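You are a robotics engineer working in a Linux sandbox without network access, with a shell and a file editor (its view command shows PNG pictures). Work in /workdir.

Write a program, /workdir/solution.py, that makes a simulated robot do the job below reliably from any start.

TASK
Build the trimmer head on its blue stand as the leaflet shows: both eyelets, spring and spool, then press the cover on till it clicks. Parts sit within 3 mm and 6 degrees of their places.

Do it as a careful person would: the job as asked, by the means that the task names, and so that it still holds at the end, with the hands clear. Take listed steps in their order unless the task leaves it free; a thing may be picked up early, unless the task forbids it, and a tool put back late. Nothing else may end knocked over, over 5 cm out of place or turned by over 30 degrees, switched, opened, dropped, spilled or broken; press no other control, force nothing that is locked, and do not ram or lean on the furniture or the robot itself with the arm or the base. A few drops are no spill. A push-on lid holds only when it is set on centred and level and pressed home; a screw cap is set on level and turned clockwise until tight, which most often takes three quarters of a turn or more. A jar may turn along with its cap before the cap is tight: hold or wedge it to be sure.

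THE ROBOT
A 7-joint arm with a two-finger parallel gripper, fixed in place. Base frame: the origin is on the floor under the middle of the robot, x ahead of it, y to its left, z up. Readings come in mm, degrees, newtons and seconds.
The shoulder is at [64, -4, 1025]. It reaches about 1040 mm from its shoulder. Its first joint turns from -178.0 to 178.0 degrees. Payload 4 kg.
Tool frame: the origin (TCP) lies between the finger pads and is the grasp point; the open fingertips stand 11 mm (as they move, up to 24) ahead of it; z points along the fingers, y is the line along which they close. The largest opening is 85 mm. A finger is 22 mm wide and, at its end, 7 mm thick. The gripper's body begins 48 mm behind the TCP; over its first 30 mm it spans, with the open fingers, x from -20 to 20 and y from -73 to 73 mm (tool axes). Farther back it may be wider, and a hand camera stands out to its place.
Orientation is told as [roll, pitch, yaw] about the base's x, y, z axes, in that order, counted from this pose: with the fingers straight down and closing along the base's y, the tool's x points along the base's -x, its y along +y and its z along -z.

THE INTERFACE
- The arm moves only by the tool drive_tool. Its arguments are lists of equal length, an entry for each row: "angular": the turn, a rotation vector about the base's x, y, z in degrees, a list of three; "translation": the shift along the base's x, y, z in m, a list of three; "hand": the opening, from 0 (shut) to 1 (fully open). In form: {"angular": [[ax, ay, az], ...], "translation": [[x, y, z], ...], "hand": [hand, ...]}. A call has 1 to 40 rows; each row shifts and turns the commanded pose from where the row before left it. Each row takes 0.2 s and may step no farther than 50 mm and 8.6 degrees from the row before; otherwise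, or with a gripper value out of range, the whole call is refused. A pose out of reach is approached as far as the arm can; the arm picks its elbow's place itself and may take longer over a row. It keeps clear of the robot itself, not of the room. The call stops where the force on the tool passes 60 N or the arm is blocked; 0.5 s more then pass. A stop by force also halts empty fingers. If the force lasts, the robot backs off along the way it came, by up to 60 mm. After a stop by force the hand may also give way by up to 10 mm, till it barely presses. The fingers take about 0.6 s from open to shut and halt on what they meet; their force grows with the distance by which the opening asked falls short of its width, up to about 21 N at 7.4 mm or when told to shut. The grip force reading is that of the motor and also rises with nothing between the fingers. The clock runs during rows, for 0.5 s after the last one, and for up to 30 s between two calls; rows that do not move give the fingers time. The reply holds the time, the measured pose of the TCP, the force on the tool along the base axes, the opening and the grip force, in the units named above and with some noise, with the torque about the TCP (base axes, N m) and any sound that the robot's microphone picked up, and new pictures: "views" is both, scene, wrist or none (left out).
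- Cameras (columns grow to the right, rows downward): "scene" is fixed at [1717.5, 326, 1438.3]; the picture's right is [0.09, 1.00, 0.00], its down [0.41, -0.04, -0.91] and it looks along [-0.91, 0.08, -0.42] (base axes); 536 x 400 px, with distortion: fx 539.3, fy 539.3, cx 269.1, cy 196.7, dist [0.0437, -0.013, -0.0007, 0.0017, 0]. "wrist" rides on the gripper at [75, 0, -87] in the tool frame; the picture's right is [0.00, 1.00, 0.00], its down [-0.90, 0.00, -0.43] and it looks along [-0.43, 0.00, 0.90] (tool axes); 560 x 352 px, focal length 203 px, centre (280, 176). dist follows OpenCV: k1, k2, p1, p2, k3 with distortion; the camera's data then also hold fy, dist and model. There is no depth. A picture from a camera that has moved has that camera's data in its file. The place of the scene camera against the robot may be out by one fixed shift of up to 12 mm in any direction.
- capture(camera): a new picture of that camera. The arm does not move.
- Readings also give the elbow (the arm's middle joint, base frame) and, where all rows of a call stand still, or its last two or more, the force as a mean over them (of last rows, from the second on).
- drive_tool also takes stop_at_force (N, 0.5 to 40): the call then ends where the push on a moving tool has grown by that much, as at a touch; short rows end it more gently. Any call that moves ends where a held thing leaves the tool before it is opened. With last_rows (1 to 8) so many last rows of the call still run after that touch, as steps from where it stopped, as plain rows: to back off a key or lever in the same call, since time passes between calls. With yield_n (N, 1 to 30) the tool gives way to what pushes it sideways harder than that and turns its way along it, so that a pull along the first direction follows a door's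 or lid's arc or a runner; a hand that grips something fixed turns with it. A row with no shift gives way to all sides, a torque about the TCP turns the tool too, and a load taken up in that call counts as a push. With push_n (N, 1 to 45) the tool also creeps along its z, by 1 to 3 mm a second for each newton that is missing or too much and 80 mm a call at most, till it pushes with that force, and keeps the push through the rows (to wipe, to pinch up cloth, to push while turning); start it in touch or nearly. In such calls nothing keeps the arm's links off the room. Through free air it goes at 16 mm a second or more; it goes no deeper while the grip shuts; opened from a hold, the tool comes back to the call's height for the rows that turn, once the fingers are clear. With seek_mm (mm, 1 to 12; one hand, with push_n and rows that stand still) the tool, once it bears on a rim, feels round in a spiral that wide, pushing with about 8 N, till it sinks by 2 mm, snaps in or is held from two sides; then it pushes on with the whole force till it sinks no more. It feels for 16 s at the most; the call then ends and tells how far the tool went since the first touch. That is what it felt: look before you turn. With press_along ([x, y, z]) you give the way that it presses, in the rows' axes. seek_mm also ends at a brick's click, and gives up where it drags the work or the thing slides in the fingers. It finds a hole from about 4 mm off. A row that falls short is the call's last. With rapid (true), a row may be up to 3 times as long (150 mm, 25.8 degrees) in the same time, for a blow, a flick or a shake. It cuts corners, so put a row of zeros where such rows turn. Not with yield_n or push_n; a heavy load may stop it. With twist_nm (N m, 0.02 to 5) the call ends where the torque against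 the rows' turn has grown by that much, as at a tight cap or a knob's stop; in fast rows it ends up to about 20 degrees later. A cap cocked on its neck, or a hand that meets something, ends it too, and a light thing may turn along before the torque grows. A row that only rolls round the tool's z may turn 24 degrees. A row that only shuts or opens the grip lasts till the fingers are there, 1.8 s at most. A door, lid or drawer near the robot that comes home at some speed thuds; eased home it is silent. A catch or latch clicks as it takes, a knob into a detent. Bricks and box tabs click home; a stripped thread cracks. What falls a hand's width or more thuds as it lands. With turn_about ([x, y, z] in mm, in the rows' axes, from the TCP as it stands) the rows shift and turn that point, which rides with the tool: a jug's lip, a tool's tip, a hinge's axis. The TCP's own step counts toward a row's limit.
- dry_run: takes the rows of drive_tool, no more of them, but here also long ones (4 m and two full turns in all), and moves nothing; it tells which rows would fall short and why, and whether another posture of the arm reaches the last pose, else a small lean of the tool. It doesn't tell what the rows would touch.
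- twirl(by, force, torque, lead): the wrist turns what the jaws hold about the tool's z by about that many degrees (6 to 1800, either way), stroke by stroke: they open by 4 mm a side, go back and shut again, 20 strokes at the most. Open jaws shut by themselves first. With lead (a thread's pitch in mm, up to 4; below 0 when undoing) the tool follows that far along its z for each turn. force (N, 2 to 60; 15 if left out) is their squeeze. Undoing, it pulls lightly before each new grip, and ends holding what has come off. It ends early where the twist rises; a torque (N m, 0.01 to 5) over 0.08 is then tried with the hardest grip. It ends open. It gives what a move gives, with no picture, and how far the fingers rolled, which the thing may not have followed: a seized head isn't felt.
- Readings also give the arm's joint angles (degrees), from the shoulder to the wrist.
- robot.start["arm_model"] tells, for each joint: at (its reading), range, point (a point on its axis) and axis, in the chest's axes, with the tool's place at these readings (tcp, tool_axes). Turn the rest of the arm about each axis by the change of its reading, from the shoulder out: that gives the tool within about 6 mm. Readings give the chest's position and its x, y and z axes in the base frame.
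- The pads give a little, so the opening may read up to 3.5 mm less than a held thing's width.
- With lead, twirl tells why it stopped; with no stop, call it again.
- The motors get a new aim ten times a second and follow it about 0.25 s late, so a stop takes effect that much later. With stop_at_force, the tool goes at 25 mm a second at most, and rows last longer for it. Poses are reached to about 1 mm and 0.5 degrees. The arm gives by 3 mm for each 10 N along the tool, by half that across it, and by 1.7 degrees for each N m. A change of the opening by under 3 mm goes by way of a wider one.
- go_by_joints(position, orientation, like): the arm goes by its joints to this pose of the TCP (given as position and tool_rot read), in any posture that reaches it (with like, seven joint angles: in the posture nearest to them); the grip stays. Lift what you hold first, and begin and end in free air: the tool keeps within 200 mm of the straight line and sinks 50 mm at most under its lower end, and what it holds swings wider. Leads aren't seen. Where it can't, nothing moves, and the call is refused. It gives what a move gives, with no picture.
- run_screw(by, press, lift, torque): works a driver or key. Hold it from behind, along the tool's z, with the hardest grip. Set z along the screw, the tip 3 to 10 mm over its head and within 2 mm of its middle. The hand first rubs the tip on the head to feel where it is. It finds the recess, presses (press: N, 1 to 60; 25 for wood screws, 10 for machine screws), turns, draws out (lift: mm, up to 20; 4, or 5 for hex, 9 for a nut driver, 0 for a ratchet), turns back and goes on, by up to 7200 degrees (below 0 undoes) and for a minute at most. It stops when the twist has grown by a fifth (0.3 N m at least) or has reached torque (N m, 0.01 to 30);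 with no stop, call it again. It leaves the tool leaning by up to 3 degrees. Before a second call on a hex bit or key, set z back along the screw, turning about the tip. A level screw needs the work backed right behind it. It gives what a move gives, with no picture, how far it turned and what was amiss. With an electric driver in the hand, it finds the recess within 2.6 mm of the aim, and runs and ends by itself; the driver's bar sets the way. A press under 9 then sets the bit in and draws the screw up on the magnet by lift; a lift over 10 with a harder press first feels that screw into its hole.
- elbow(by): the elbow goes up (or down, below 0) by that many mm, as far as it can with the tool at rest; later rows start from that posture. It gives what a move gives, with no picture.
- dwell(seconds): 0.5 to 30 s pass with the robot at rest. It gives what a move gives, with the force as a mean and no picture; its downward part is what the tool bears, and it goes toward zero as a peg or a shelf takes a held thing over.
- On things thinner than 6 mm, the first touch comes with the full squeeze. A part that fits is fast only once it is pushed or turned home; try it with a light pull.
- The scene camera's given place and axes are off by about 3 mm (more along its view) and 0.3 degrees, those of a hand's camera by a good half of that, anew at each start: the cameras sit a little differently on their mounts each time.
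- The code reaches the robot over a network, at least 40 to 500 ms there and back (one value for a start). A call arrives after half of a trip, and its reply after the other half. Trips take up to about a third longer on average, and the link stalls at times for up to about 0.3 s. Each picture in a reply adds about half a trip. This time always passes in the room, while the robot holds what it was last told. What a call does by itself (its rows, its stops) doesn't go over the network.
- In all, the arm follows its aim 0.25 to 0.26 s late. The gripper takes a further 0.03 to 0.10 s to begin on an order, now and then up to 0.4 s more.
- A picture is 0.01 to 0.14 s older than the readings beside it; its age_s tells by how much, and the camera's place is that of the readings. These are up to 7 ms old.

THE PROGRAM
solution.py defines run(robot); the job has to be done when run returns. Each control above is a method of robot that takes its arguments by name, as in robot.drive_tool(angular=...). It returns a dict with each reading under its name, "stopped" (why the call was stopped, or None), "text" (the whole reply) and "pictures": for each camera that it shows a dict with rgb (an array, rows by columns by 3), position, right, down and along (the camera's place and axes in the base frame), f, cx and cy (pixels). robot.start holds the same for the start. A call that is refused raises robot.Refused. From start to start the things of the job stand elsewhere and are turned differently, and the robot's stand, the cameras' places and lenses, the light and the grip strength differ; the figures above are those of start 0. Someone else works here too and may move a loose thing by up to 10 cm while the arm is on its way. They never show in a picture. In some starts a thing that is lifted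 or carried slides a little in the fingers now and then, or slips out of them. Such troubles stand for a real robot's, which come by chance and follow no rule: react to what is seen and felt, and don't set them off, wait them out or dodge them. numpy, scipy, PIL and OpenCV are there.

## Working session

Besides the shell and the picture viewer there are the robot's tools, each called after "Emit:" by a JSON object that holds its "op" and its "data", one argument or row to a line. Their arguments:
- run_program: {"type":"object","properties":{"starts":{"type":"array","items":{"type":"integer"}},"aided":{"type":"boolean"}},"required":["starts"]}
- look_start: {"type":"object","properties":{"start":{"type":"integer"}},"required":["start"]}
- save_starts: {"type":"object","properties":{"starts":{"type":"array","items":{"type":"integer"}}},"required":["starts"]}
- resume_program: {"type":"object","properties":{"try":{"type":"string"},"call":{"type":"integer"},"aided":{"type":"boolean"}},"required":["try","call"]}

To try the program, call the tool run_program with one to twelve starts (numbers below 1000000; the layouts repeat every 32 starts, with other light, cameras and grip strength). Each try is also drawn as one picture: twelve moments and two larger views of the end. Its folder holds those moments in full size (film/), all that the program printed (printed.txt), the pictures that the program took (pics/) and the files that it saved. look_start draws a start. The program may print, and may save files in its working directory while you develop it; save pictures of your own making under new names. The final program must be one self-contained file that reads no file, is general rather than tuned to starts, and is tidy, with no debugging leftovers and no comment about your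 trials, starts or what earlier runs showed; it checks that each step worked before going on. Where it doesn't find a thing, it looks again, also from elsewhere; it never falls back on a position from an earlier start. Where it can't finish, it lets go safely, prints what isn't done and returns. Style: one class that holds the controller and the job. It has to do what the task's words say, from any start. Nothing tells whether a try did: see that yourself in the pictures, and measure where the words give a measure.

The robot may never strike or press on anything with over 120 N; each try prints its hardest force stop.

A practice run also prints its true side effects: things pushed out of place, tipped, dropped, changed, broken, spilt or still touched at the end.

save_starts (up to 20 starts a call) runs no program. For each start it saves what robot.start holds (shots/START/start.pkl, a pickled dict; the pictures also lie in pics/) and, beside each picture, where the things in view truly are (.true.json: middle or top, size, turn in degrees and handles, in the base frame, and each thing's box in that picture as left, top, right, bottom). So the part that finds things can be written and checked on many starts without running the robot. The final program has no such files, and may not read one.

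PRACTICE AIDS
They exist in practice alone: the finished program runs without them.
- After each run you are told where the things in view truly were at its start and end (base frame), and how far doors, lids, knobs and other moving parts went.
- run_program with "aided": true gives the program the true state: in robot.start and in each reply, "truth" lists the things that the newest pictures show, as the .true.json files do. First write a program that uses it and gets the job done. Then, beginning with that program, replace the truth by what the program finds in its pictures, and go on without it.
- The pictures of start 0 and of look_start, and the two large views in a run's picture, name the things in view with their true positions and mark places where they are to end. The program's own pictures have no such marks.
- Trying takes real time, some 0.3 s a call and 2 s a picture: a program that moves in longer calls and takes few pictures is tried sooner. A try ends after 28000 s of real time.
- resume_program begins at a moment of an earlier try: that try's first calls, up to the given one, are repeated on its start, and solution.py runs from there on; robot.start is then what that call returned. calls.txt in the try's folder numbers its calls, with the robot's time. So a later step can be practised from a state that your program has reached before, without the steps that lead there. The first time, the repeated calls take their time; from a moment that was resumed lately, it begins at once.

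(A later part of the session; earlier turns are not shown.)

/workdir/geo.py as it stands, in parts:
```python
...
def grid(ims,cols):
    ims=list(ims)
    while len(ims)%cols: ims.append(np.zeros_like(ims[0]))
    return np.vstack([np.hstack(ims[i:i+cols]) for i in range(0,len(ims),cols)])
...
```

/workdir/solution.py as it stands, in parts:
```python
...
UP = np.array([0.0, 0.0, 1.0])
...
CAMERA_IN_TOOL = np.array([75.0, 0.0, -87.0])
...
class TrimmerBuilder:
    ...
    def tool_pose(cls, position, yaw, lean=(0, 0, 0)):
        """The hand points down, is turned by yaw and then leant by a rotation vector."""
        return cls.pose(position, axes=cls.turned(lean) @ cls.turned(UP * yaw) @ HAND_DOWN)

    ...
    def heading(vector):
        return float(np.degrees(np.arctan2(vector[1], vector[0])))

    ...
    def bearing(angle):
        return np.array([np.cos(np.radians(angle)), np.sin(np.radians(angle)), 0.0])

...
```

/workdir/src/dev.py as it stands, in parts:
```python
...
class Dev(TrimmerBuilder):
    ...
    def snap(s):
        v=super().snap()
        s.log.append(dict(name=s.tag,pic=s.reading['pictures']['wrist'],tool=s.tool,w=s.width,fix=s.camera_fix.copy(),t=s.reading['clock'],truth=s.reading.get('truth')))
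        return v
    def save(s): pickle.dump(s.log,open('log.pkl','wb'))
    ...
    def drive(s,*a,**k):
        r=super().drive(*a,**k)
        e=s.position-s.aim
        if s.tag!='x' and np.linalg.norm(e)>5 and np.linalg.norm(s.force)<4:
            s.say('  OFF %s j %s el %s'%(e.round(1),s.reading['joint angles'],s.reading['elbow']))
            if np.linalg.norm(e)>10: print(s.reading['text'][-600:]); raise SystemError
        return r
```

Emit:
{"op": "run_program", "data": {
  "starts": [2],
  "aided": true
}}

```text
start 2: the program crashed; ended at 257 s after 151 calls; force stops 0; side effects: none; picture: runs/009_start2/film.png
truly, at the start (base frame, mm): trimmer head stand middle [454.0, 398.0, 846.0], turned -139.0 degrees; line eyelet middle [520.0, 481.0, 809.0], turned 75.0 degrees; line eyelet middle [728.0, 293.0, 809.0], turned -66.0 degrees; feed spring middle [630.0, 201.0, 815.0], turned 71.0 degrees; line spool middle [612.0, 290.0, 835.0], turned -47.0 degrees; head cover middle [720.0, 170.0, 824.0], turned -47.0 degrees; trimmer head leaflet middle [245.0, 668.0, 933.0], turned -47.0 degrees; blue head parts tray middle [649.0, 214.0, 810.0], turned -47.0 degrees
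truly, at the end (base frame, mm): trimmer head stand middle [454.0, 398.0, 846.0], turned -139.0 degrees; line eyelet middle [520.0, 481.0, 809.0], turned 75.0 degrees; line spool middle [454.0, 398.0, 881.0], turned -49.0 degrees; head cover middle [453.0, 399.0, 886.0], turned -138.0 degrees; file handle middle [714.0, 486.0, 814.0], turned -48.0 degrees; filing kit lid middle [728.0, 441.0, 826.0], turned to -0.0 degrees (shut 0.0, open 120.0); blue head parts tray middle [649.0, 214.0, 810.0], turned -47.0 degrees; filing kit pack middle [728.0, 442.0, 808.0], turned -47.0 degrees; round file middle [765.0, 465.0, 812.0], turned 133.0 degrees; depth gauge middle [767.0, 393.0, 805.0], turned -45.0 degrees; trimmer head leaflet middle [245.0, 668.0, 933.0], turned -47.0 degrees; round file middle [770.0, 471.0, 812.0], turned 133.0 degrees; flat file middle [780.0, 472.0, 817.0], turned -47.0 degrees; left guide roller middle [780.0, 421.0, 809.0], turned to -36000.0 degrees (shut -36000.0, open 36000.0); roller guide middle [789.0, 411.0, 808.0], turned -47.0 degrees; right guide roller middle [799.0, 401.0, 809.0], turned to -36000.0 degrees (shut -36000.0, open 36000.0)
truly, parts that move: filing kit lid turns from 0 (shut) to 120 (open) degrees: -0 at the start, -0 to -0 on the way, -0 at the end; left guide roller turns from -36000 (shut) to 36000 (open) degrees: -36000 at the start, -36000 to -36000 on the way, -36000 at the end; right guide roller turns from -36000 (shut) to 36000 (open) degrees: -36000 at the start, -36000 to -36000 on the way, -36000 at the end
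] [0.4, 0.0, -48.3] F [-3.4, -3.8, 23.8] w 57.3 28.8  mean force: [-3.96, -3.98, 24.65]
more 241.9 [449.4, 400.1, 922.6] [0.4, 0.0, -48.2] F [-3.8, -4.5, 26.7] w 57.3 29.3  mean force: [-4.25, -3.98, 26.26]
more 243.3 [449.6, 400.0, 921.8] [0.2, -0.2, -48.2] F [-5.7, -3.7, 26.8] w 57.3 29.5  mean force: [-6.06, -4.56, 27.9]
more 244.8 [449.6, 400.1, 920.9] [0.2, -0.6, -48.1] F [-4.5, -3.5, 26.6] w 57.3 29.9  mean force: [-4.36, -3.85, 27.79]
more 246.3 [449.6, 400.0, 920.1] [0.2, -0.7, -48.1] F [-4.5, -3.6, 29.0] w 57.3 29.5  mean force: [-5.11, -3.9, 29.51]
more 247.8 [449.5, 400.0, 919.5] [0.2, -0.8, -48.0] F [-4.4, -2.7, 30.4] w 57.3 29.2  mean force: [-5.45, -4.12, 30.5]
more 249.2 [449.7, 399.9, 918.5] [0.2, -0.9, -48.0] F [-5.1, -5.3, 31.5] w 57.3 29.2  mean force: [-5.66, -4.34, 32.31]
more 250.7 [449.9, 400.0, 918.1] [0.2, -0.9, -48.0] F [-5.6, -4.4, 32.8] w 57.3 29.2  mean force: [-5.75, -4.57, 33.41]
more 252.2 [450.1, 400.0, 917.7] [0.0, -0.9, -48.0] F [-5.4, -5.3, 34.0] w 57.3 29.8  mean force: [-5.31, -4.42, 34.17]
  OFF [ 0.3  0.7 18.1] j [50.4, 39.8, 7.6, 72.9, -3.9, 67.9, 89.2] el [237.1, 206.1, 1345.8] 256.7 [450.0, 400.0, 918.2] [-0.2, -1.3, -47.8] F [-0.3, -0.5, -0.2] w 79.9 0.0  mean force: [0.18, -0.22, -0.04]
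clock: 256.7
position: [450.0, 400.0, 918.2]
tool_rot: [-0.2, -1.3, -47.8]
ft_force: [-0.3, -0.5, -0.2]
mean force: [0.18, -0.22, -0.04]
torque: [0.01, 0.0, -0.02]
gripper_width: 79.9
finger_force: 0.0
joint angles: [50.4, 39.8, 7.6, 72.9, -3.9, 67.9, 89.2]
elbow: [237.1, 206.1, 1345.8]
joints allow a turn about the tool's z of: [300.0, -120.0]
chest position: [-0.1, -0.2, 1024.8]
chest axes: [[1.0, 0.0, 0.0], [0.0, 1.0, 0.0], [0.0, 0.0, 1.0]]
Traceback (most recent call last):
  File "solution.py", line 378, in run
    try: job(b)
         ~~~^^^
  File "solution.py", line 448, in job
    b.snap(); b.shift(UP*5); b.set_opening(80); b.drive([*b.aim[:2],975]); v=b.snap()
                             ~~~~~~~~~~~~~^^^^
  File "solution.py", line 150, in set_opening
    self.drive(rest=2)
    ~~~~~~~~~~^^^^^^^^
  File "solution.py", line 374, in drive
    if np.linalg.norm(e)>10: print(s.reading['text'][-600:]); raise SystemError
                                                              ^^^^^^^^^^^^^^^^^
SystemError
```

```bash
cd /workdir; grep -v 'trim\|OFF' runs/009_start2/printed.txt | cut -c1-200 | grep -v '^ \[\|^\[\[' | head -32
```

```text
[452.39 398.11 882.55] -139.3447987401903 0.974233983286908 [-0.28  1.02 -1.69 -0.01 -0.02  0.11]
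eye [726.64 292.86 817.75] -65.42251236200809 1.0
down 58.5 [725.6, 292.6, 831.1] [-0.1, 0.6, -155.1] F [-0.4, -0.3, 0.3] w 24.6 0.0  
grip 61.3 [726.7, 292.7, 831.0] [-0.1, 0.6, -155.1] F [-0.6, 1.2, -0.1] w 10.1 29.7  mean force: [-0.28, 0.07, 0.02]
up 63.9 [696.5, 292.4, 931.8] [-0.1, 0.7, -155.3] F [-0.7, -0.2, -0.1] w 10.1 29.8  
hover 82.2 [412.3, 364.5, 917.3] [0.9, 0.1, -49.8] F [0.9, -0.4, -0.5] w 10.1 29.9  mean force: [0.2, 0.04, -0.6]
touch 86.0 [413.5, 363.8, 911.1] [0.9, 0.1, -49.8] F [1.3, 0.5, 1.3] w 10.1 29.5 STOP 
[ 0.7 -0.6 -5.8]
seat 89.3 [414.2, 363.4, 894.9] [1.0, 0.0, -49.8] F [2.2, -1.8, 0.9] w 10.1 29.9 STOP 
[  1.4  -1.  -22. ]
open 91.7 [412.8, 364.4, 894.7] [1.0, 0.0, -49.3] F [-0.5, 0.4, -0.3] w 19.9 0.1  mean force: [0.22, -0.23, -0.03]
grip 107.0 [628.5, 202.0, 835.4] [-0.3, -0.1, -71.8] F [0.4, 0.2, 0.4] w 21.0 29.8  mean force: [-0.11, 0.21, -0.1]
seat 120.0 [451.9, 399.4, 876.0] [-0.3, -0.1, -71.8] F [-0.1, -0.4, 0.1] w 21.0 30.1 STOP 
[  0.01   0.29 -15.95]
spool [610.52 290.24 864.72] 0.9380952380952381
grip 137.0 [610.0, 290.2, 865.6] [0.0, -0.1, -64.8] F [-0.1, -1.0, -0.6] w 42.9 30.0  mean force: [0.03, 0.14, 0.55]
[1.   0.44 1.02] [-0.02  0.06  0.  ] 0.8615384615384616
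seat 152.9 [454.1, 399.0, 911.7] [0.0, -0.1, -64.8] F [-0.7, 0.2, 1.2] w 42.9 29.7 STOP 
[ 0.71  0.45 28.13]
more 154.4 [454.2, 399.0, 911.7] [-0.1, 0.0, -64.8] F [-3.4, -0.7, 3.4] w 42.9 29.5  mean force: [-2.34, -1.34, 3.58]
more 155.9 [454.2, 399.0, 911.7] [-0.1, 0.0, -64.8] F [-3.0, -1.5, 5.5] w 42.9 29.9  mean force: [-3.14, -1.95, 5.26]
more 157.4 [454.1, 399.0, 911.7] [0.0, 0.0, -64.8] F [-3.2, -1.7, 6.2] w 42.9 29.8  mean force: [-1.93, -1.34, 6.35]
spool in [ 0.86  0.35 28.66] 0.9814814814814815
cover [718.72 169.48 842.62] [-0.08  0.13  0.  ] 0.8849206349206349
down 201.6 [717.5, 168.5, 848.9] [0.0, 0.2, 43.0] F [0.0, -0.6, -0.6] w 80.6 0.0  
grip 203.4 [717.5, 168.6, 849.1] [0.0, 0.2, 43.0] F [-0.3, -0.2, 0.0] w 58.3 30.2  mean force: [-0.07, -0.09, 0.13]
touch 221.6 [449.7, 399.3, 925.1] [0.1, 0.1, -49.6] F [0.5, 0.2, 0.3] w 57.3 29.0 STOP 
[-1.11  0.23 35.9 ]
more 224.2 [449.7, 399.3, 925.1] [0.1, 0.1, -49.6] F [-0.9, -0.5, 2.3] w 57.3 28.9  mean force: [-0.31, -0.44, 1.98]
more 225.7 [449.6, 399.4, 924.9] [0.1, 0.0, -49.5] F [-0.4, -0.8, 5.7] w 57.3 28.8  mean force: [-0.54, -0.6, 5.34]
more 227.1 [449.6, 399.3, 924.8] [0.2, 0.1, -49.4] F [-1.6, 0.7, 6.8] w 57.3 29.0  mean force: [-0.99, -0.11, 6.86]
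more 228.6 [449.5, 399.3, 924.6] [0.2, 0.1, -49.3] F [-1.3, 0.7, 8.6] w 57.3 28.9  mean force: [-1.21, 0.34, 8.3]
```

```bash
cd /workdir; grep -v 'OFF' runs/009_start2/printed.txt | cut -c1-170 | sed -n '/^grip 203/,/^more 241/p'; python3 - <<'E'
from geo import *
L=pickle.load(open('runs/009_start2/log.pkl','rb'))
for l in L[-4:]: print(l['t'],[(t['name'],t['centre'],t['yaw'],t['tilt']) for t in l['truth'] if t['name'] in('head cover','line spool','feed spring','trimmer head stand')])
sp=[l for l in L if l['name']=='spring']
print([(t['name'],t['centre'],t['yaw'],t['tilt']) for t in sp[-1]['truth'] if 'spring' in t['name']])
def c(l,u,v,h,o=450):
    s=o/(2*h);M=np.array([[s,0,o/2-u*s],[0,s,o/2-v*s]]);return cv2.warpAffine(((l['pic']['rgb'][...,::-1]/255.)**.75*255).astype('u1'),M,(o,o),flags=cv2.INTER_CUBIC)
ims=[c(l,280,180,140) for l in L[-4:]]+[c(sp[1],280,190,50),c(sp[2],280,200,50),c(sp[3],280,170,100),c(sp[4],280,150,100)]
cv2.imwrite('v/a.png',grid(ims,4))
E
```

```text
grip 203.4 [717.5, 168.6, 849.1] [0.0, 0.2, 43.0] F [-0.3, -0.2, 0.0] w 58.3 30.2  mean force: [-0.07, -0.09, 0.13]
[[-0.   -1.    0.   -1.76]
 [-1.    0.   -0.    0.57]
 [ 0.   -0.   -1.    6.66]
 [ 0.    0.    0.    1.  ]] 0.9117647058823529
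   trim [ 1.21 -1.22  0.5 ]
   trim [ 0.11 -0.62  0.9 ]
   trim [ 0.21 -0.42 -0.2 ]
touch 221.6 [449.7, 399.3, 925.1] [0.1, 0.1, -49.6] F [0.5, 0.2, 0.3] w 57.3 29.0 STOP 
[-1.11  0.23 35.9 ]
more 224.2 [449.7, 399.3, 925.1] [0.1, 0.1, -49.6] F [-0.9, -0.5, 2.3] w 57.3 28.9  mean force: [-0.31, -0.44, 1.98]
more 225.7 [449.6, 399.4, 924.9] [0.1, 0.0, -49.5] F [-0.4, -0.8, 5.7] w 57.3 28.8  mean force: [-0.54, -0.6, 5.34]
more 227.1 [449.6, 399.3, 924.8] [0.2, 0.1, -49.4] F [-1.6, 0.7, 6.8] w 57.3 29.0  mean force: [-0.99, -0.11, 6.86]
more 228.6 [449.5, 399.3, 924.6] [0.2, 0.1, -49.3] F [-1.3, 0.7, 8.6] w 57.3 28.9  mean force: [-1.21, 0.34, 8.3]
more 230.1 [449.7, 399.5, 924.3] [0.1, 0.0, -49.2] F [-1.3, -0.6, 10.0] w 57.3 29.1  mean force: [-1.28, -1.72, 9.72]
more 231.6 [449.6, 399.5, 924.1] [0.2, 0.1, -49.0] F [-1.4, -1.1, 12.4] w 57.3 28.8  mean force: [-1.93, -1.02, 12.69]
more 233.1 [449.5, 399.5, 923.9] [0.2, 0.0, -48.9] F [-2.4, -1.0, 13.6] w 57.3 29.1  mean force: [-1.91, -1.78, 14.21]
more 234.5 [449.6, 399.6, 923.6] [0.2, 0.0, -48.8] F [-2.2, -3.1, 18.2] w 57.3 29.0  mean force: [-2.69, -3.37, 17.6]
more 236.0 [449.5, 399.6, 923.3] [0.2, 0.0, -48.6] F [-3.5, -3.4, 18.8] w 57.3 29.0  mean force: [-2.94, -3.58, 19.09]
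more 237.5 [449.6, 399.7, 923.1] [0.1, 0.1, -48.5] F [-4.5, -3.5, 20.0] w 57.3 29.4  mean force: [-4.58, -4.0, 20.97]
more 239.0 [449.4, 400.1, 923.1] [0.3, 0.0, -48.4] F [-3.5, -3.1, 23.0] w 57.3 28.9  mean force: [-3.26, -3.18, 21.98]
more 240.4 [449.4, 400.1, 922.8] [0.4, 0.0, -48.3] F [-3.4, -3.8, 23.8] w 57.3 28.8  mean force: [-3.96, -3.98, 24.65]
more 241.9 [449.4, 400.1, 922.6] [0.4, 0.0, -48.2] F [-3.8, -4.5, 26.7] w 57.3 29.3  mean force: [-4.25, -3.98, 26.26]
206.0 [('trimmer head stand', [454.0, 398.0, 846.0], -139.0, 0), ('feed spring', [453.0, 399.0, 856.0], 71.0, 0), ('line spool', [454.0, 399.0, 881.0], -48.0, 0), ('head cover', [690.0, 172.0, 951.0], -47.0, 0)]
218.1 [('trimmer head stand', [454.0, 398.0, 846.0], -139.0, 0), ('feed spring', [453.0, 399.0, 856.0], 71.0, 0), ('line spool', [454.0, 399.0, 881.0], -48.0, 0), ('head cover', [452.0, 398.0, 930.0], -145.0, 0)]
222.6 [('trimmer head stand', [454.0, 398.0, 846.0], -139.0, 0), ('feed spring', [453.0, 398.0, 856.0], 71.0, 2), ('line spool', [453.0, 398.0, 881.0], -48.0, 2), ('head cover', [452.0, 397.0, 900.0], -145.0, 0)]
253.5 [('trimmer head stand', [454.0, 398.0, 846.0], -139.0, 0), ('feed spring', [453.0, 398.0, 856.0], 70.0, 1), ('line spool', [453.0, 398.0, 881.0], -49.0, 2), ('head cover', [452.0, 397.0, 892.0], -142.0, 8)]
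[('feed spring', [452.0, 398.0, 856.0], 72.0, 0)]
```

View /workdir/v/a.png

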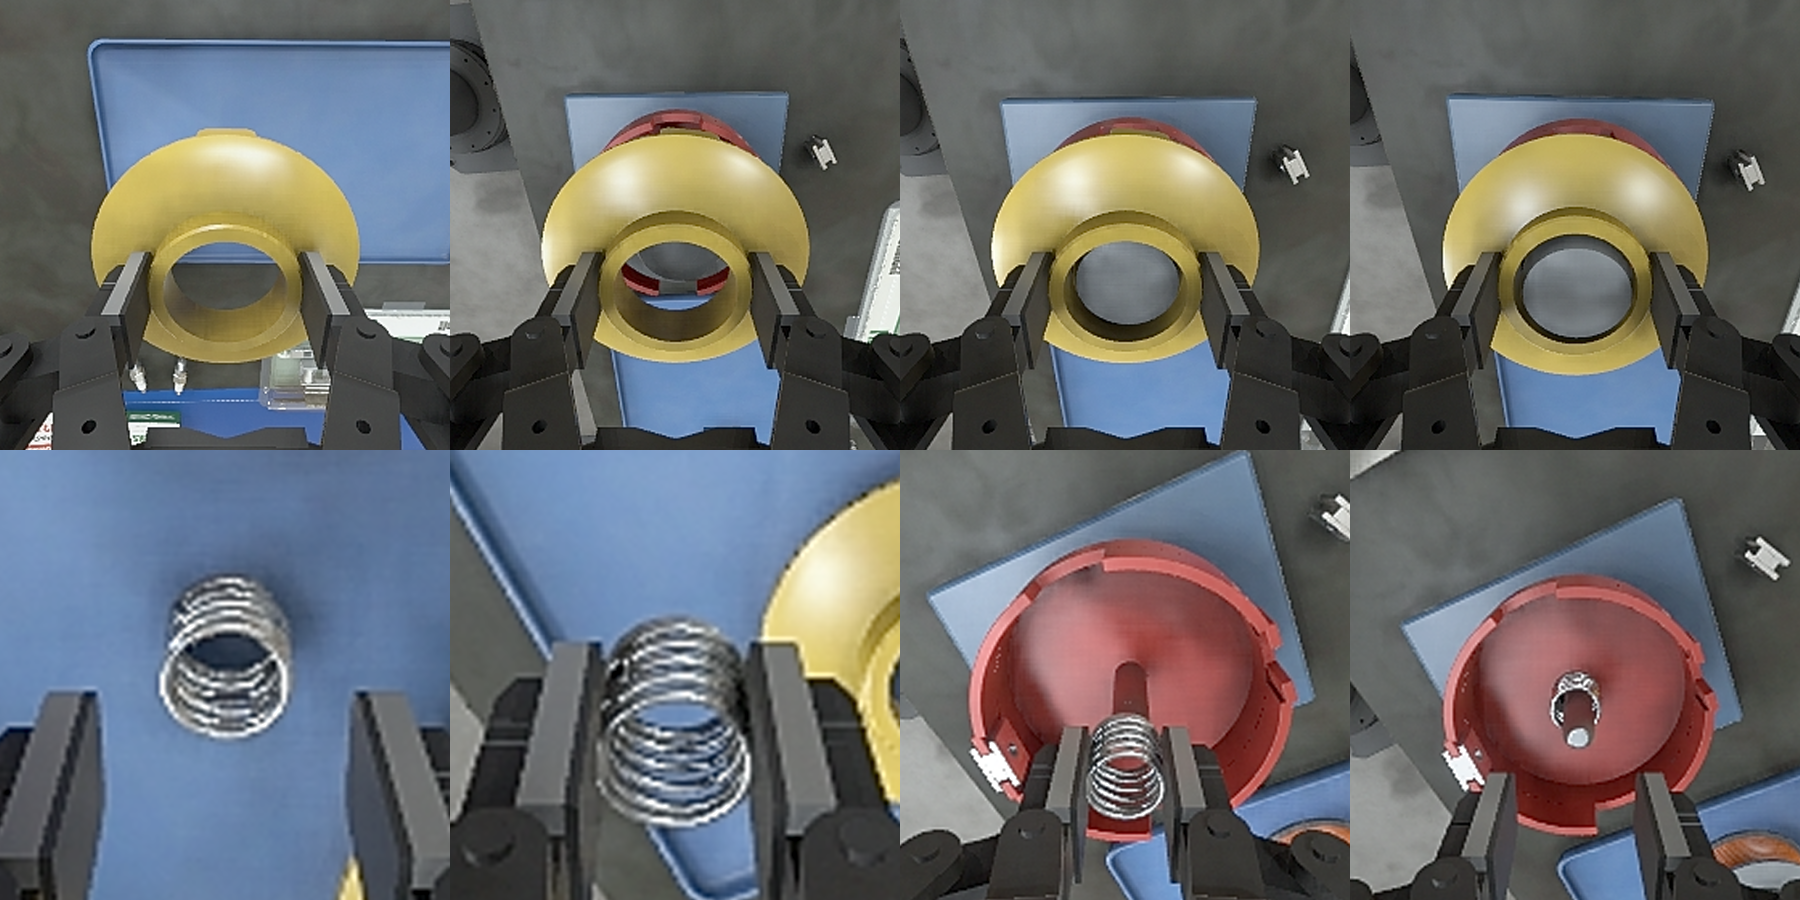

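```bash
cd /workdir; cat > src/exp2.py <<'E'
def run(robot):
    b=Dev(robot)
    try: job(b)
    finally: b.save()
def job(b):
    S=np.array([60,0,0.])
    b.drive([*b.aim[:2],1130])
    b.tag='over'
    def go(az,r,z,lean):
        p=S+b.bearing(az)*r+UP*z
        b.drive(p,az-180,-b.bearing(az+90)*lean,step=45); b.snap()
    for az in (60,35,10,-15): go(az,480,1125,25)
    T=[t for l in b.log for t in l['truth']]
    g=lambda n:[np.array(t['centre']) for t in T if n in t['name']][-1]
    h,c=g('stand'),g('cover'); u=(c-h)*[1,1,0]; L=np.linalg.norm(u); u/=L; v=np.cross(UP,u)
    b.tag='low'; first=1
    for a,k in [(L+60,-90),(L+60,90),(L*.6,90),(L*.6,-90),(60,-90),(60,90)]:
        cam=h+u*a+v*k; cam[2]=1040; az=b.heading(cam-S)
        for lean in range(0,50,5):
            t=b.tool_pose([0,0,0],az-180,-b.bearing(az+90)*lean); p=cam-t[:3,:3]@CAMERA_IN_TOOL
            if np.linalg.norm(p-310*t[:3,2]-[60,0,1025])<725 and lean>=10: break
        b.drive(p,az-180,-b.bearing(az+90)*lean); b.snap()
E
cat src/[a-e]_*.py src/dev.py src/exp2.py > solution.py
```

```text
(no output)
```

Emit:
{"op": "run_program", "data": {
  "starts": [1,3,4,5,6,7,8,10,11,12,13,15],
  "aided": true
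}}

```text
start 1: the program ran to its end; ended at 35 s after 21 calls; force stops 0; side effects: none; picture: runs/010_start1/film.png
truly, at the start (base frame, mm): trimmer head stand middle [370.0, 366.0, 846.0], turned 34.0 degrees; line eyelet middle [530.0, 100.0, 809.0], turned -83.0 degrees; line eyelet middle [622.0, 70.0, 813.0], turned 40.0 degrees; feed spring middle [424.0, 215.0, 811.0], turned 103.0 degrees; line spool middle [530.0, 225.0, 835.0], turned -35.0 degrees; head cover middle [735.0, 159.0, 822.0], turned 107.0 degrees; blue head parts tray middle [604.0, 202.0, 810.0], turned -45.0 degrees; filing kit lid middle [657.0, 441.0, 826.0], turned to -0.0 degrees (shut 0.0, open 120.0); filing kit pack middle [657.0, 441.0, 808.0], turned -47.0 degrees; file handle middle [643.0, 486.0, 814.0], turned -48.0 degrees
truly, at the end (base frame, mm): trimmer head stand middle [370.0, 366.0, 846.0], turned 34.0 degrees; line eyelet middle [530.0, 100.0, 809.0], turned -83.0 degrees; line eyelet middle [622.0, 70.0, 813.0], turned 40.0 degrees; feed spring middle [424.0, 215.0, 811.0], turned 103.0 degrees; line spool middle [530.0, 225.0, 835.0], turned -35.0 degrees; head cover middle [735.0, 159.0, 822.0], turned 107.0 degrees; filing kit lid middle [657.0, 441.0, 826.0], turned to -0.0 degrees (shut 0.0, open 120.0); file handle middle [643.0, 486.0, 814.0], turned -48.0 degrees; filing kit pack middle [657.0, 441.0, 808.0], turned -47.0 degrees; blue head parts tray middle [604.0, 202.0, 810.0], turned -45.0 degrees; depth gauge middle [696.0, 393.0, 805.0], turned -45.0 degrees; round file middle [694.0, 465.0, 812.0], turned 133.0 degrees; round file middle [700.0, 471.0, 812.0], turned 133.0 degrees; left guide roller middle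 [709.0, 421.0, 809.0], turned to -36000.0 degrees (shut -36000.0, open 36000.0); flat file middle [709.0, 472.0, 817.0], turned -47.0 degrees; roller guide middle [719.0, 411.0, 808.0], turned -47.0 degrees
truly, parts that move: filing kit lid turns from 0 (shut) to 120 (open) degrees: -0 at the start, -0 to -0 on the way, -0 at the end; left guide roller turns from -36000 (shut) to 36000 (open) degrees: -36000 at the start, -36000 to -36000 on the way, -36000 at the end; right guide roller turns from -36000 (shut) to 36000 (open) degrees: -36000 at the start, -36000 to -36000 on the way, -36000 at the end

start 3: the program ran to its end; ended at 35 s after 21 calls; force stops 0; side effects: none; picture: runs/010_start3/film.png
truly, at the start (base frame, mm): trimmer head stand middle [525.0, 367.0, 846.0], turned 140.0 degrees; line eyelet middle [896.0, 126.0, 809.0], turned -55.0 degrees; line eyelet middle [689.0, 329.0, 809.0], turned -79.0 degrees; feed spring middle [560.0, 191.0, 815.0], turned -136.0 degrees; line spool middle [701.0, 215.0, 835.0], turned 44.0 degrees; head cover middle [750.0, 29.0, 821.0], turned -112.0 degrees
truly, at the end (base frame, mm): trimmer head stand middle [525.0, 367.0, 846.0], turned 140.0 degrees; line eyelet middle [896.0, 126.0, 809.0], turned -55.0 degrees; line eyelet middle [689.0, 329.0, 809.0], turned -79.0 degrees; feed spring middle [560.0, 191.0, 815.0], turned -136.0 degrees; line spool middle [701.0, 215.0, 835.0], turned 44.0 degrees; head cover middle [750.0, 29.0, 821.0], turned -112.0 degrees; filing kit lid middle [763.0, 406.0, 826.0], turned to -0.0 degrees (shut 0.0, open 120.0); file handle middle [749.0, 451.0, 814.0], turned -48.0 degrees; filing kit pack middle [764.0, 406.0, 808.0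], turned -47.0 degrees; depth gauge middle [802.0, 358.0, 805.0], turned -45.0 degrees; blue head parts tray middle [702.0, 153.0, 810.0], turned -44.0 degrees; round file middle [800.0, 430.0, 812.0], turned 133.0 degrees; left guide roller middle [815.0, 386.0, 809.0], turned to -36000.0 degrees (shut -36000.0, open 36000.0); round file middle [806.0, 435.0, 812.0], turned 133.0 degrees; flat file middle [815.0, 436.0, 817.0], turned -47.0 degrees; roller guide middle [825.0, 376.0, 808.0], turned -47.0 degrees
truly, parts that move: filing kit lid turns from 0 (shut) to 120 (open) degrees: -0 at the start, -0 to -0 on the way, -0 at the end; right guide roller turns from -36000 (shut) to 36000 (open) degrees: -36000 at the start, -36000 to -36000 on the way, -36000 at the end; left guide roller turns from -36000 (shut) to 36000 (open) degrees: -36000 at the start, -36000 to -36000 on the way, -36000 at the end

start 4: the program ran to its end; ended at 35 s after 21 calls; force stops 0; side effects: none; picture: runs/010_start4/film.png
truly, at the start (base frame, mm): trimmer head stand middle [479.0, 294.0, 846.0], turned 63.0 degrees; line eyelet middle [636.0, 270.0, 809.0], turned 89.0 degrees; line eyelet middle [650.0, 55.0, 813.0], turned -18.0 degrees; feed spring middle [543.0, 202.0, 811.0], turned 65.0 degrees; line spool middle [693.0, 169.0, 835.0], turned 82.0 degrees; head cover middle [835.0, -12.0, 821.0], turned 93.0 degrees; trimmer head leaflet middle [248.0, 566.0, 933.0], turned -37.0 degrees; file handle middle [749.0, 380.0, 814.0], turned -48.0 degrees; filing kit lid middle [763.0, 335.0, 826.0], turned to -0.0 degrees (shut 0.0, open 120.0); filing kit pack middle [764.0, 335.0, 808.0], turned -47.0 degrees; tuning screwdriver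 middle [425.0, 680.0, 803.0], turned -50.0 degrees; round file middle [800.0, 359.0, 812.0], turned 133.0 degrees
truly, at the end (base frame, mm): trimmer head stand middle [479.0, 294.0, 846.0], turned 63.0 degrees; line eyelet middle [636.0, 270.0, 809.0], turned 89.0 degrees; line eyelet middle [650.0, 55.0, 813.0], turned -18.0 degrees; feed spring middle [543.0, 202.0, 811.0], turned 65.0 degrees; line spool middle [693.0, 169.0, 835.0], turned 82.0 degrees; head cover middle [835.0, -12.0, 821.0], turned 93.0 degrees; filing kit lid middle [763.0, 335.0, 826.0], turned to -0.0 degrees (shut 0.0, open 120.0); file handle middle [749.0, 380.0, 814.0], turned -48.0 degrees; filing kit pack middle [764.0, 335.0, 808.0], turned -47.0 degrees; round file middle [800.0, 359.0, 812.0], turned 133.0 degrees; depth gauge middle [802.0, 287.0, 805.0], turned -45.0 degrees; blue head parts tray middle [711.0, 96.0, 810.0], turned -45.0 degrees; round file middle [806.0, 365.0, 812.0], turned 133.0 degrees; flat file middle [816.0, 365.0, 817.0], turned -47.0 degrees; left guide roller middle [815.0, 315.0, 809.0], turned to -36000.0 degrees (shut -36000.0, open 36000.0); roller guide middle [825.0, 305.0, 808.0], turned -47.0 degrees
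truly, parts that move: filing kit lid turns from 0 (shut) to 120 (open) degrees: -0 at the start, -0 to -0 on the way, -0 at the end; right guide roller turns from -36000 (shut) to 36000 (open) degrees: -36000 at the start, -36000 to -36000 on the way, -36000 at the end; left guide roller turns from -36000 (shut) to 36000 (open) degrees: -36000 at the start, -36000 to -36000 on the way, -36000 at the end

start 5: the program ran to its end; ended at 34 s after 21 calls; force stops 0; side effects: none; picture: runs/010_start5/film.png
truly, at the start (base frame, mm): trimmer head stand middle [561.0, 307.0, 846.0], turned 138.0 degrees; line eyelet middle [703.0, 256.0, 809.0], turned -141.0 degrees; line eyelet middle [617.0, 207.0, 809.0], turned -173.0 degrees; feed spring middle [921.0, 48.0, 811.0], turned -66.0 degrees; line spool middle [722.0, 115.0, 835.0], turned -77.0 degrees; head cover middle [815.0, -6.0, 823.0], turned -35.0 degrees; trimmer head leaflet middle [301.0, 525.0, 933.0], turned -42.0 degrees
truly, at the end (base frame, mm): trimmer head stand middle [561.0, 307.0, 846.0], turned 138.0 degrees; line eyelet middle [703.0, 256.0, 809.0], turned -141.0 degrees; line eyelet middle [617.0, 207.0, 809.0], turned -173.0 degrees; feed spring middle [921.0, 48.0, 811.0], turned -66.0 degrees; line spool middle [722.0, 115.0, 835.0], turned -77.0 degrees; head cover middle [815.0, -6.0, 823.0], turned -35.0 degrees; filing kit lid middle [799.0, 300.0, 826.0], turned to -0.0 degrees (shut 0.0, open 120.0); file handle middle [784.0, 345.0, 814.0], turned -48.0 degrees; filing kit pack middle [799.0, 300.0, 808.0], turned -47.0 degrees; round file middle [835.0, 324.0, 812.0], turned 133.0 degrees; round file middle [841.0, 329.0, 812.0], turned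 133.0 degrees; flat file middle [851.0, 330.0, 817.0], turned -47.0 degrees; depth gauge middle [838.0, 252.0, 805.0], turned -45.0 degrees; roller guide middle [860.0, 270.0, 808.0], turned -47.0 degrees; blue head parts tray middle [737.0, 56.0, 810.0], turned -45.0 degrees; flange nut middle [909.0, 131.0, 804.0], turned -45.0 degrees
truly, parts that move: right guide roller turns from -36000 (shut) to 36000 (open) degrees: -36000 at the start, -36000 to -36000 on the way, -36000 at the end; filing kit lid turns from 0 (shut) to 120 (open) degrees: -0 at the start, -0 to -0 on the way, -0 at the end; left guide roller turns from -36000 (shut) to 36000 (open) degrees: -36000 at the start, -36000 to -36000 on the way, -36000 at the end

start 6: the program ran to its end; ended at 37 s after 21 calls; force stops 0; side effects: none; picture: runs/010_start6/film.png
truly, at the start (base frame, mm): trimmer head stand middle [378.0, 296.0, 846.0], turned 2.0 degrees; line eyelet middle [457.0, 421.0, 809.0], turned -81.0 degrees; line eyelet middle [495.0, 348.0, 809.0], turned -105.0 degrees; feed spring middle [571.0, 13.0, 811.0], turned 84.0 degrees; line spool middle [563.0, 206.0, 835.0], turned -45.0 degrees; head cover middle [725.0, 110.0, 821.0], turned 106.0 degrees; trimmer head leaflet middle [175.0, 558.0, 933.0], turned -44.0 degrees
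truly, at the end (base frame, mm): trimmer head stand middle [378.0, 296.0, 846.0], turned 2.0 degrees; line eyelet middle [457.0, 421.0, 809.0], turned -81.0 degrees; line eyelet middle [495.0, 348.0, 809.0], turned -105.0 degrees; feed spring middle [571.0, 13.0, 811.0], turned 84.0 degrees; line spool middle [563.0, 206.0, 835.0], turned -45.0 degrees; head cover middle [725.0, 110.0, 821.0], turned 106.0 degrees; filing kit lid middle [657.0, 370.0, 826.0], turned to -0.0 degrees (shut 0.0, open 120.0); file handle middle [643.0, 415.0, 814.0], turned -48.0 degrees; filing kit pack middle [657.0, 371.0, 808.0], turned -47.0 degrees; blue head parts tray middle [605.0, 131.0, 810.0], turned -45.0 degrees; depth gauge middle [696.0, 322.0, 805.0], turned -45.0 degrees; round file middle [694.0, 395.0, 812.0], turned 133.0 degrees; round file middle [700.0, 400.0, 812.0], turned 133.0 degrees; left guide roller middle [709.0, 350.0, 809.0], turned to -36000.0 degrees (shut -36000.0, open 36000.0); flat file middle [709.0, 401.0, 817.0], turned -47.0 degrees; roller guide middle [719.0, 340.0, 808.0], turned -47.0 degrees
truly, parts that move: filing kit lid turns from 0 (shut) to 120 (open) degrees: -0 at the start, -0 to -0 on the way, -0 at the end; left guide roller turns from -36000 (shut) to 36000 (open) degrees: -36000 at the start, -36000 to -36000 on the way, -36000 at the end; right guide roller turns from -36000 (shut) to 36000 (open) degrees: -36000 at the start, -36000 to -36000 on the way, -36000 at the end

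start 7: the program ran to its end; ended at 39 s after 21 calls; force stops 0; side effects: none; picture: runs/010_start7/film.png
truly, at the start (base frame, mm): trimmer head stand middle [555.0, 319.0, 846.0], turned 132.0 degrees; line eyelet middle [442.0, 279.0, 809.0], turned 174.0 degrees; line eyelet middle [496.0, 154.0, 809.0], turned -154.0 degrees; feed spring middle [747.0, -24.0, 815.0], turned 56.0 degrees; line spool middle [713.0, 152.0, 835.0], turned 138.0 degrees; head cover middle [821.0, 64.0, 823.0], turned -153.0 degrees; blue head parts tray middle [713.0, 99.0, 810.0], turned -49.0 degrees
truly, at the end (base frame, mm): trimmer head stand middle [555.0, 319.0, 846.0], turned 132.0 degrees; line eyelet middle [442.0, 279.0, 809.0], turned 174.0 degrees; line eyelet middle [496.0, 154.0, 809.0], turned -154.0 degrees; feed spring middle [747.0, -24.0, 815.0], turned 56.0 degrees; line spool middle [713.0, 152.0, 835.0], turned 138.0 degrees; head cover middle [821.0, 64.0, 823.0], turned -153.0 degrees; filing kit lid middle [763.0, 335.0, 826.0], turned to -0.0 degrees (shut 0.0, open 120.0); file handle middle [749.0, 380.0, 814.0], turned -48.0 degrees; filing kit pack middle [764.0, 335.0, 808.0], turned -47.0 degrees; round file middle [800.0, 359.0, 812.0], turned 133.0 degrees; round file middle [806.0, 365.0, 812.0], turned 133.0 degrees; depth gauge middle [802.0, 287.0, 805.0], turned -45.0 degrees; flat file middle [816.0, 365.0, 817.0], turned -47.0 degrees; left guide roller middle [815.0, 315.0, 809.0], turned to -36000.0 degrees (shut -36000.0, open 36000.0); roller guide middle [825.0, 305.0, 808.0], turned -47.0 degrees; right guide roller middle [834.0, 295.0, 809.0], turned to -36000.0 degrees (shut -36000.0, open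 36000.0)
truly, parts that move: filing kit lid turns from 0 (shut) to 120 (open) degrees: -0 at the start, -0 to -0 on the way, -0 at the end; right guide roller turns from -36000 (shut) to 36000 (open) degrees: -36000 at the start, -36000 to -36000 on the way, -36000 at the end; left guide roller turns from -36000 (shut) to 36000 (open) degrees: -36000 at the start, -36000 to -36000 on the way, -36000 at the end

start 8: the program ran to its end; ended at 35 s after 21 calls; force stops 0; side effects: none; picture: runs/010_start8/film.png
truly, at the start (base frame, mm): trimmer head stand middle [440.0, 422.0, 846.0], turned 135.0 degrees; line eyelet middle [646.0, 199.0, 813.0], turned 118.0 degrees; line eyelet middle [342.0, 378.0, 809.0], turned -115.0 degrees; feed spring middle [615.0, 73.0, 815.0], turned -23.0 degrees; line spool middle [578.0, 228.0, 835.0], turned -39.0 degrees; head cover middle [749.0, -10.0, 818.0], turned -52.0 degrees; trimmer head leaflet middle [170.0, 612.0, 933.0], turned -48.0 degrees; blue head parts tray middle [627.0, 158.0, 810.0], turned -39.0 degrees; filing kit lid middle [693.0, 406.0, 826.0], turned to -0.0 degrees (shut 0.0, open 120.0); file handle middle [678.0, 450.0, 814.0], turned -48.0 degrees
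truly, at the end (base frame, mm): trimmer head stand middle [440.0, 422.0, 846.0], turned 135.0 degrees; line eyelet middle [646.0, 199.0, 813.0], turned 118.0 degrees; line eyelet middle [342.0, 378.0, 809.0], turned -115.0 degrees; feed spring middle [615.0, 73.0, 815.0], turned -23.0 degrees; line spool middle [578.0, 228.0, 835.0], turned -39.0 degrees; head cover middle [749.0, -10.0, 818.0], turned -52.0 degrees; filing kit lid middle [693.0, 406.0, 826.0], turned to -0.0 degrees (shut 0.0, open 120.0); file handle middle [678.0, 450.0, 814.0], turned -48.0 degrees; filing kit pack middle [693.0, 406.0, 808.0], turned -48.0 degrees; round file middle [729.0, 430.0, 812.0], turned 133.0 degrees; depth gauge middle [732.0, 357.0, 805.0], turned -45.0 degrees; flat file middle [745.0, 436.0, 817.0], turned -48.0 degrees; left guide roller middle [745.0, 386.0, 809.0], turned to -36000.0 degrees (shut -36000.0, open 36000.0); roller guide middle [754.0, 375.0, 808.0], turned -48.0 degrees; right guide roller middle [764.0, 365.0, 809.0], turned to -36000.0 degrees (shut -36000.0, open 36000.0); blue head parts tray middle [627.0, 158.0, 810.0], turned -39.0 degrees
truly, parts that move: filing kit lid turns from 0 (shut) to 120 (open) degrees: -0 at the start, -0 to -0 on the way, -0 at the end; left guide roller turns from -36000 (shut) to 36000 (open) degrees: -36000 at the start, -36000 to -36000 on the way, -36000 at the end; right guide roller turns from -36000 (shut) to 36000 (open) degrees: -36000 at the start, -36000 to -36000 on the way, -36000 at the end

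start 10: the program ran to its end; ended at 42 s after 21 calls; force stops 0; side effects: none; picture: runs/010_start10/film.png
truly, at the start (base frame, mm): trimmer head stand middle [485.0, 292.0, 846.0], turned -59.0 degrees; line eyelet middle [410.0, 175.0, 809.0], turned 89.0 degrees; line eyelet middle [681.0, 19.0, 813.0], turned -164.0 degrees; feed spring middle [357.0, 266.0, 811.0], turned 161.0 degrees; line spool middle [668.0, 127.0, 835.0], turned -148.0 degrees; head cover middle [789.0, -46.0, 821.0], turned -70.0 degrees
truly, at the end (base frame, mm): trimmer head stand middle [485.0, 292.0, 846.0], turned -59.0 degrees; line eyelet middle [410.0, 175.0, 809.0], turned 89.0 degrees; line eyelet middle [681.0, 19.0, 813.0], turned -164.0 degrees; feed spring middle [357.0, 266.0, 811.0], turned 161.0 degrees; line spool middle [668.0, 127.0, 835.0], turned -148.0 degrees; head cover middle [789.0, -46.0, 821.0], turned -70.0 degrees; filing kit lid middle [728.0, 300.0, 826.0], turned to -0.0 degrees (shut 0.0, open 120.0); file handle middle [714.0, 345.0, 814.0], turned -48.0 degrees; filing kit pack middle [728.0, 300.0, 808.0], turned -47.0 degrees; round file middle [765.0, 324.0, 812.0], turned 133.0 degrees; round file middle [770.0, 329.0, 812.0], turned 133.0 degrees; depth gauge middle [767.0, 252.0, 805.0], turned -45.0 degrees; flat file middle [780.0, 330.0, 817.0], turned -47.0 degrees; left guide roller middle [780.0, 280.0, 809.0], turned to -36000.0 degrees (shut -36000.0, open 36000.0); roller guide middle [790.0, 269.0, 808.0], turned -47.0 degrees; blue head parts tray middle [675.0, 69.0, 810.0], turned -45.0 degrees
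truly, parts that move: filing kit lid turns from 0 (shut) to 120 (open) degrees: -0 at the start, -0 to -0 on the way, -0 at the end; left guide roller turns from -36000 (shut) to 36000 (open) degrees: -36000 at the start, -36000 to -36000 on the way, -36000 at the end; right guide roller turns from -36000 (shut) to 36000 (open) degrees: -36000 at the start, -36000 to -36000 on the way, -36000 at the end

start 11: the program ran to its end; ended at 34 s after 21 calls; force stops 0; side effects: none; picture: runs/010_start11/film.png
truly, at the start (base frame, mm): trimmer head stand middle [530.0, 426.0, 846.0], turned -127.0 degrees; line eyelet middle [561.0, 248.0, 809.0], turned 24.0 degrees; line eyelet middle [652.0, 340.0, 809.0], turned -62.0 degrees; feed spring middle [616.0, 317.0, 811.0], turned 45.0 degrees; line spool middle [731.0, 218.0, 835.0], turned -134.0 degrees; head cover middle [807.0, 118.0, 823.0], turned -26.0 degrees; trimmer head leaflet middle [292.0, 644.0, 933.0], turned -47.0 degrees
truly, at the end (base frame, mm): trimmer head stand middle [530.0, 426.0, 846.0], turned -127.0 degrees; line eyelet middle [561.0, 248.0, 809.0], turned 24.0 degrees; line eyelet middle [652.0, 340.0, 809.0], turned -62.0 degrees; feed spring middle [616.0, 317.0, 811.0], turned 45.0 degrees; line spool middle [731.0, 218.0, 835.0], turned -134.0 degrees; head cover middle [807.0, 118.0, 823.0], turned -26.0 degrees; filing kit lid middle [798.0, 441.0, 826.0], turned to -0.0 degrees (shut 0.0, open 120.0); file handle middle [784.0, 486.0, 814.0], turned -48.0 degrees; filing kit pack middle [799.0, 442.0, 808.0], turned -47.0 degrees; round file middle [835.0, 465.0, 812.0], turned 133.0 degrees; depth gauge middle [838.0, 393.0, 805.0],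 turned -45.0 degrees; round file middle [841.0, 471.0, 812.0], turned 133.0 degrees; flat file middle [851.0, 472.0, 817.0], turned -47.0 degrees; left guide roller middle [851.0, 421.0, 809.0], turned to -36000.0 degrees (shut -36000.0, open 36000.0); blue head parts tray middle [746.0, 202.0, 810.0], turned -45.0 degrees; roller guide middle [860.0, 411.0, 808.0], turned -47.0 degrees
truly, parts that move: right guide roller turns from -36000 (shut) to 36000 (open) degrees: -36000 at the start, -36000 to -36000 on the way, -36000 at the end; left guide roller turns from -36000 (shut) to 36000 (open) degrees: -36000 at the start, -36000 to -36000 on the way, -36000 at the end; filing kit lid turns from 0 (shut) to 120 (open) degrees: -0 at the start, -0 to -0 on the way, -0 at the end

start 12: the program ran to its end; ended at 38 s after 21 calls; force stops 0; side effects: none; picture: runs/010_start12/film.png
truly, at the start (base frame, mm): trimmer head stand middle [456.0, 377.0, 846.0], turned -44.0 degrees; line eyelet middle [601.0, 317.0, 813.0], turned -31.0 degrees; line eyelet middle [828.0, 220.0, 809.0], turned 121.0 degrees; feed spring middle [666.0, 90.0, 815.0], turned -29.0 degrees; line spool middle [640.0, 259.0, 835.0], turned 127.0 degrees; head cover middle [731.0, 151.0, 824.0], turned -46.0 degrees; blue head parts tray middle [660.0, 193.0, 810.0], turned -46.0 degrees
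truly, at the end (base frame, mm): trimmer head stand middle [456.0, 377.0, 846.0], turned -44.0 degrees; line eyelet middle [601.0, 317.0, 813.0], turned -31.0 degrees; line eyelet middle [828.0, 220.0, 809.0], turned 121.0 degrees; feed spring middle [666.0, 90.0, 815.0], turned -29.0 degrees; line spool middle [640.0, 259.0, 835.0], turned 127.0 degrees; head cover middle [731.0, 151.0, 824.0], turned -46.0 degrees; filing kit lid middle [728.0, 441.0, 826.0], turned to -0.0 degrees (shut 0.0, open 120.0); file handle middle [714.0, 486.0, 814.0], turned -48.0 degrees; filing kit pack middle [728.0, 442.0, 808.0], turned -47.0 degrees; blue head parts tray middle [660.0, 193.0, 810.0], turned -46.0 degrees; depth gauge middle [767.0, 393.0, 805.0], turned -45.0 degrees; round file middle [765.0, 465.0, 812.0], turned 133.0 degrees; round file middle [770.0, 471.0, 812.0], turned 133.0 degrees; flat file middle [780.0, 472.0, 817.0], turned -47.0 degrees; roller guide middle [789.0, 411.0, 808.0], turned -47.0 degrees; trimmer head leaflet middle [257.0, 642.0, 933.0], turned -42.0 degrees
truly, parts that move: filing kit lid turns from 0 (shut) to 120 (open) degrees: -0 at the start, -0 to -0 on the way, -0 at the end; right guide roller turns from -36000 (shut) to 36000 (open) degrees: -36000 at the start, -36000 to -36000 on the way, -36000 at the end; left guide roller turns from -36000 (shut) to 36000 (open) degrees: -36000 at the start, -36000 to -36000 on the way, -36000 at the end

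start 13: the program ran to its end; ended at 42 s after 21 calls; force stops 0; side effects: none; picture: runs/010_start13/film.png
truly, at the start (base frame, mm): trimmer head stand middle [489.0, 281.0, 846.0], turned -43.0 degrees; line eyelet middle [701.0, 177.0, 809.0], turned 2.0 degrees; line eyelet middle [574.0, 77.0, 813.0], turned -142.0 degrees; feed spring middle [416.0, 225.0, 811.0], turned 53.0 degrees; line spool middle [631.0, 114.0, 835.0], turned -48.0 degrees; head cover middle [802.0, -35.0, 822.0], turned 68.0 degrees; trimmer head leaflet middle [219.0, 538.0, 933.0], turned -50.0 degrees
truly, at the end (base frame, mm): trimmer head stand middle [491.0, 341.0, 846.0], turned -43.0 degrees; line eyelet middle [701.0, 177.0, 809.0], turned 2.0 degrees; line eyelet middle [574.0, 77.0, 813.0], turned -142.0 degrees; feed spring middle [416.0, 225.0, 811.0], turned 53.0 degrees; line spool middle [631.0, 114.0, 835.0], turned -48.0 degrees; head cover middle [802.0, -35.0, 822.0], turned 68.0 degrees; filing kit lid middle [728.0, 300.0, 826.0], turned to -0.0 degrees (shut 0.0, open 120.0); file handle middle [714.0, 345.0, 814.0], turned -48.0 degrees; filing kit pack middle [728.0, 300.0, 808.0], turned -47.0 degrees; round file middle [765.0, 324.0, 812.0], turned 133.0 degrees; depth gauge middle [767.0, 252.0, 805.0], turned -45.0 degrees; flat file middle [780.0, 330.0, 817.0], turned -47.0 degrees; left guide roller middle [780.0, 280.0, 809.0], turned to -36000.0 degrees (shut -36000.0, open 36000.0); roller guide middle [790.0, 269.0, 808.0], turned -47.0 degrees; right guide roller middle [799.0, 259.0, 809.0], turned to -36000.0 degrees (shut -36000.0, open 36000.0); blue head parts tray middle [668.0, 37.0, 810.0], turned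 -48.0 degrees
truly, parts that move: filing kit lid turns from 0 (shut) to 120 (open) degrees: -0 at the start, -0 to -0 on the way, -0 at the end; left guide roller turns from -36000 (shut) to 36000 (open) degrees: -36000 at the start, -36000 to -36000 on the way, -36000 at the end; right guide roller turns from -36000 (shut) to 36000 (open) degrees: -36000 at the start, -36000 to -36000 on the way, -36000 at the end

start 15: the program ran to its end; ended at 42 s after 21 calls; force stops 0; side effects: none; picture: runs/010_start15/film.png
truly, at the start (base frame, mm): trimmer head stand middle [312.0, 529.0, 846.0], turned 28.0 degrees; line eyelet middle [459.0, 217.0, 813.0], turned 34.0 degrees; line eyelet middle [636.0, 337.0, 809.0], turned 101.0 degrees; feed spring middle [413.0, 473.0, 811.0], turned -126.0 degrees; line spool middle [458.0, 361.0, 835.0], turned -49.0 degrees; head cover middle [580.0, 191.0, 821.0], turned -123.0 degrees
truly, at the end (base frame, mm): trimmer head stand middle [312.0, 529.0, 846.0], turned 28.0 degrees; line eyelet middle [459.0, 217.0, 813.0], turned 34.0 degrees; line eyelet middle [636.0, 337.0, 809.0], turned 101.0 degrees; feed spring middle [413.0, 473.0, 811.0], turned -126.0 degrees; line spool middle [458.0, 361.0, 835.0], turned -49.0 degrees; head cover middle [580.0, 191.0, 821.0], turned -123.0 degrees; filing kit lid middle [551.0, 547.0, 826.0], turned to -0.0 degrees (shut 0.0, open 120.0); file handle middle [537.0, 592.0, 814.0], turned -48.0 degrees; filing kit pack middle [551.0, 548.0, 808.0], turned -47.0 degrees; depth gauge middle [590.0, 499.0, 805.0], turned -45.0 degrees; round file middle [588.0, 571.0, 812.0], turned 133.0 degrees; round file middle [593.0, 577.0, 812.0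], turned 133.0 degrees; left guide roller middle [603.0, 527.0, 809.0], turned to -36000.0 degrees (shut -36000.0, open 36000.0); flat file middle [603.0, 578.0, 817.0], turned -47.0 degrees; roller guide middle [613.0, 517.0, 808.0], turned -47.0 degrees; right guide roller middle [622.0, 507.0, 809.0], turned to -36000.0 degrees (shut -36000.0, open 36000.0)
truly, parts that move: filing kit lid turns from 0 (shut) to 120 (open) degrees: -0 at the start, -0 to -0 on the way, -0 at the end; right guide roller turns from -36000 (shut) to 36000 (open) degrees: -36000 at the start, -36000 to -36000 on the way, -36000 at the end; left guide roller turns from -36000 (shut) to 36000 (open) degrees: -36000 at the start, -36000 to -36000 on the way, -36000 at the end
  OFF [ 1.2 -5.2  1. ] j [53.5, 4.5, 21.9, 92.6, -3.8, 58.4, 4.2] el [85.5, 25.2, 1446.1] 9.4 [454.4, 270.1, 1126.0] [-0.3, 24.9, -145.0] F [-0.6, -1.1, -0.7] w 85.1 0.1
```

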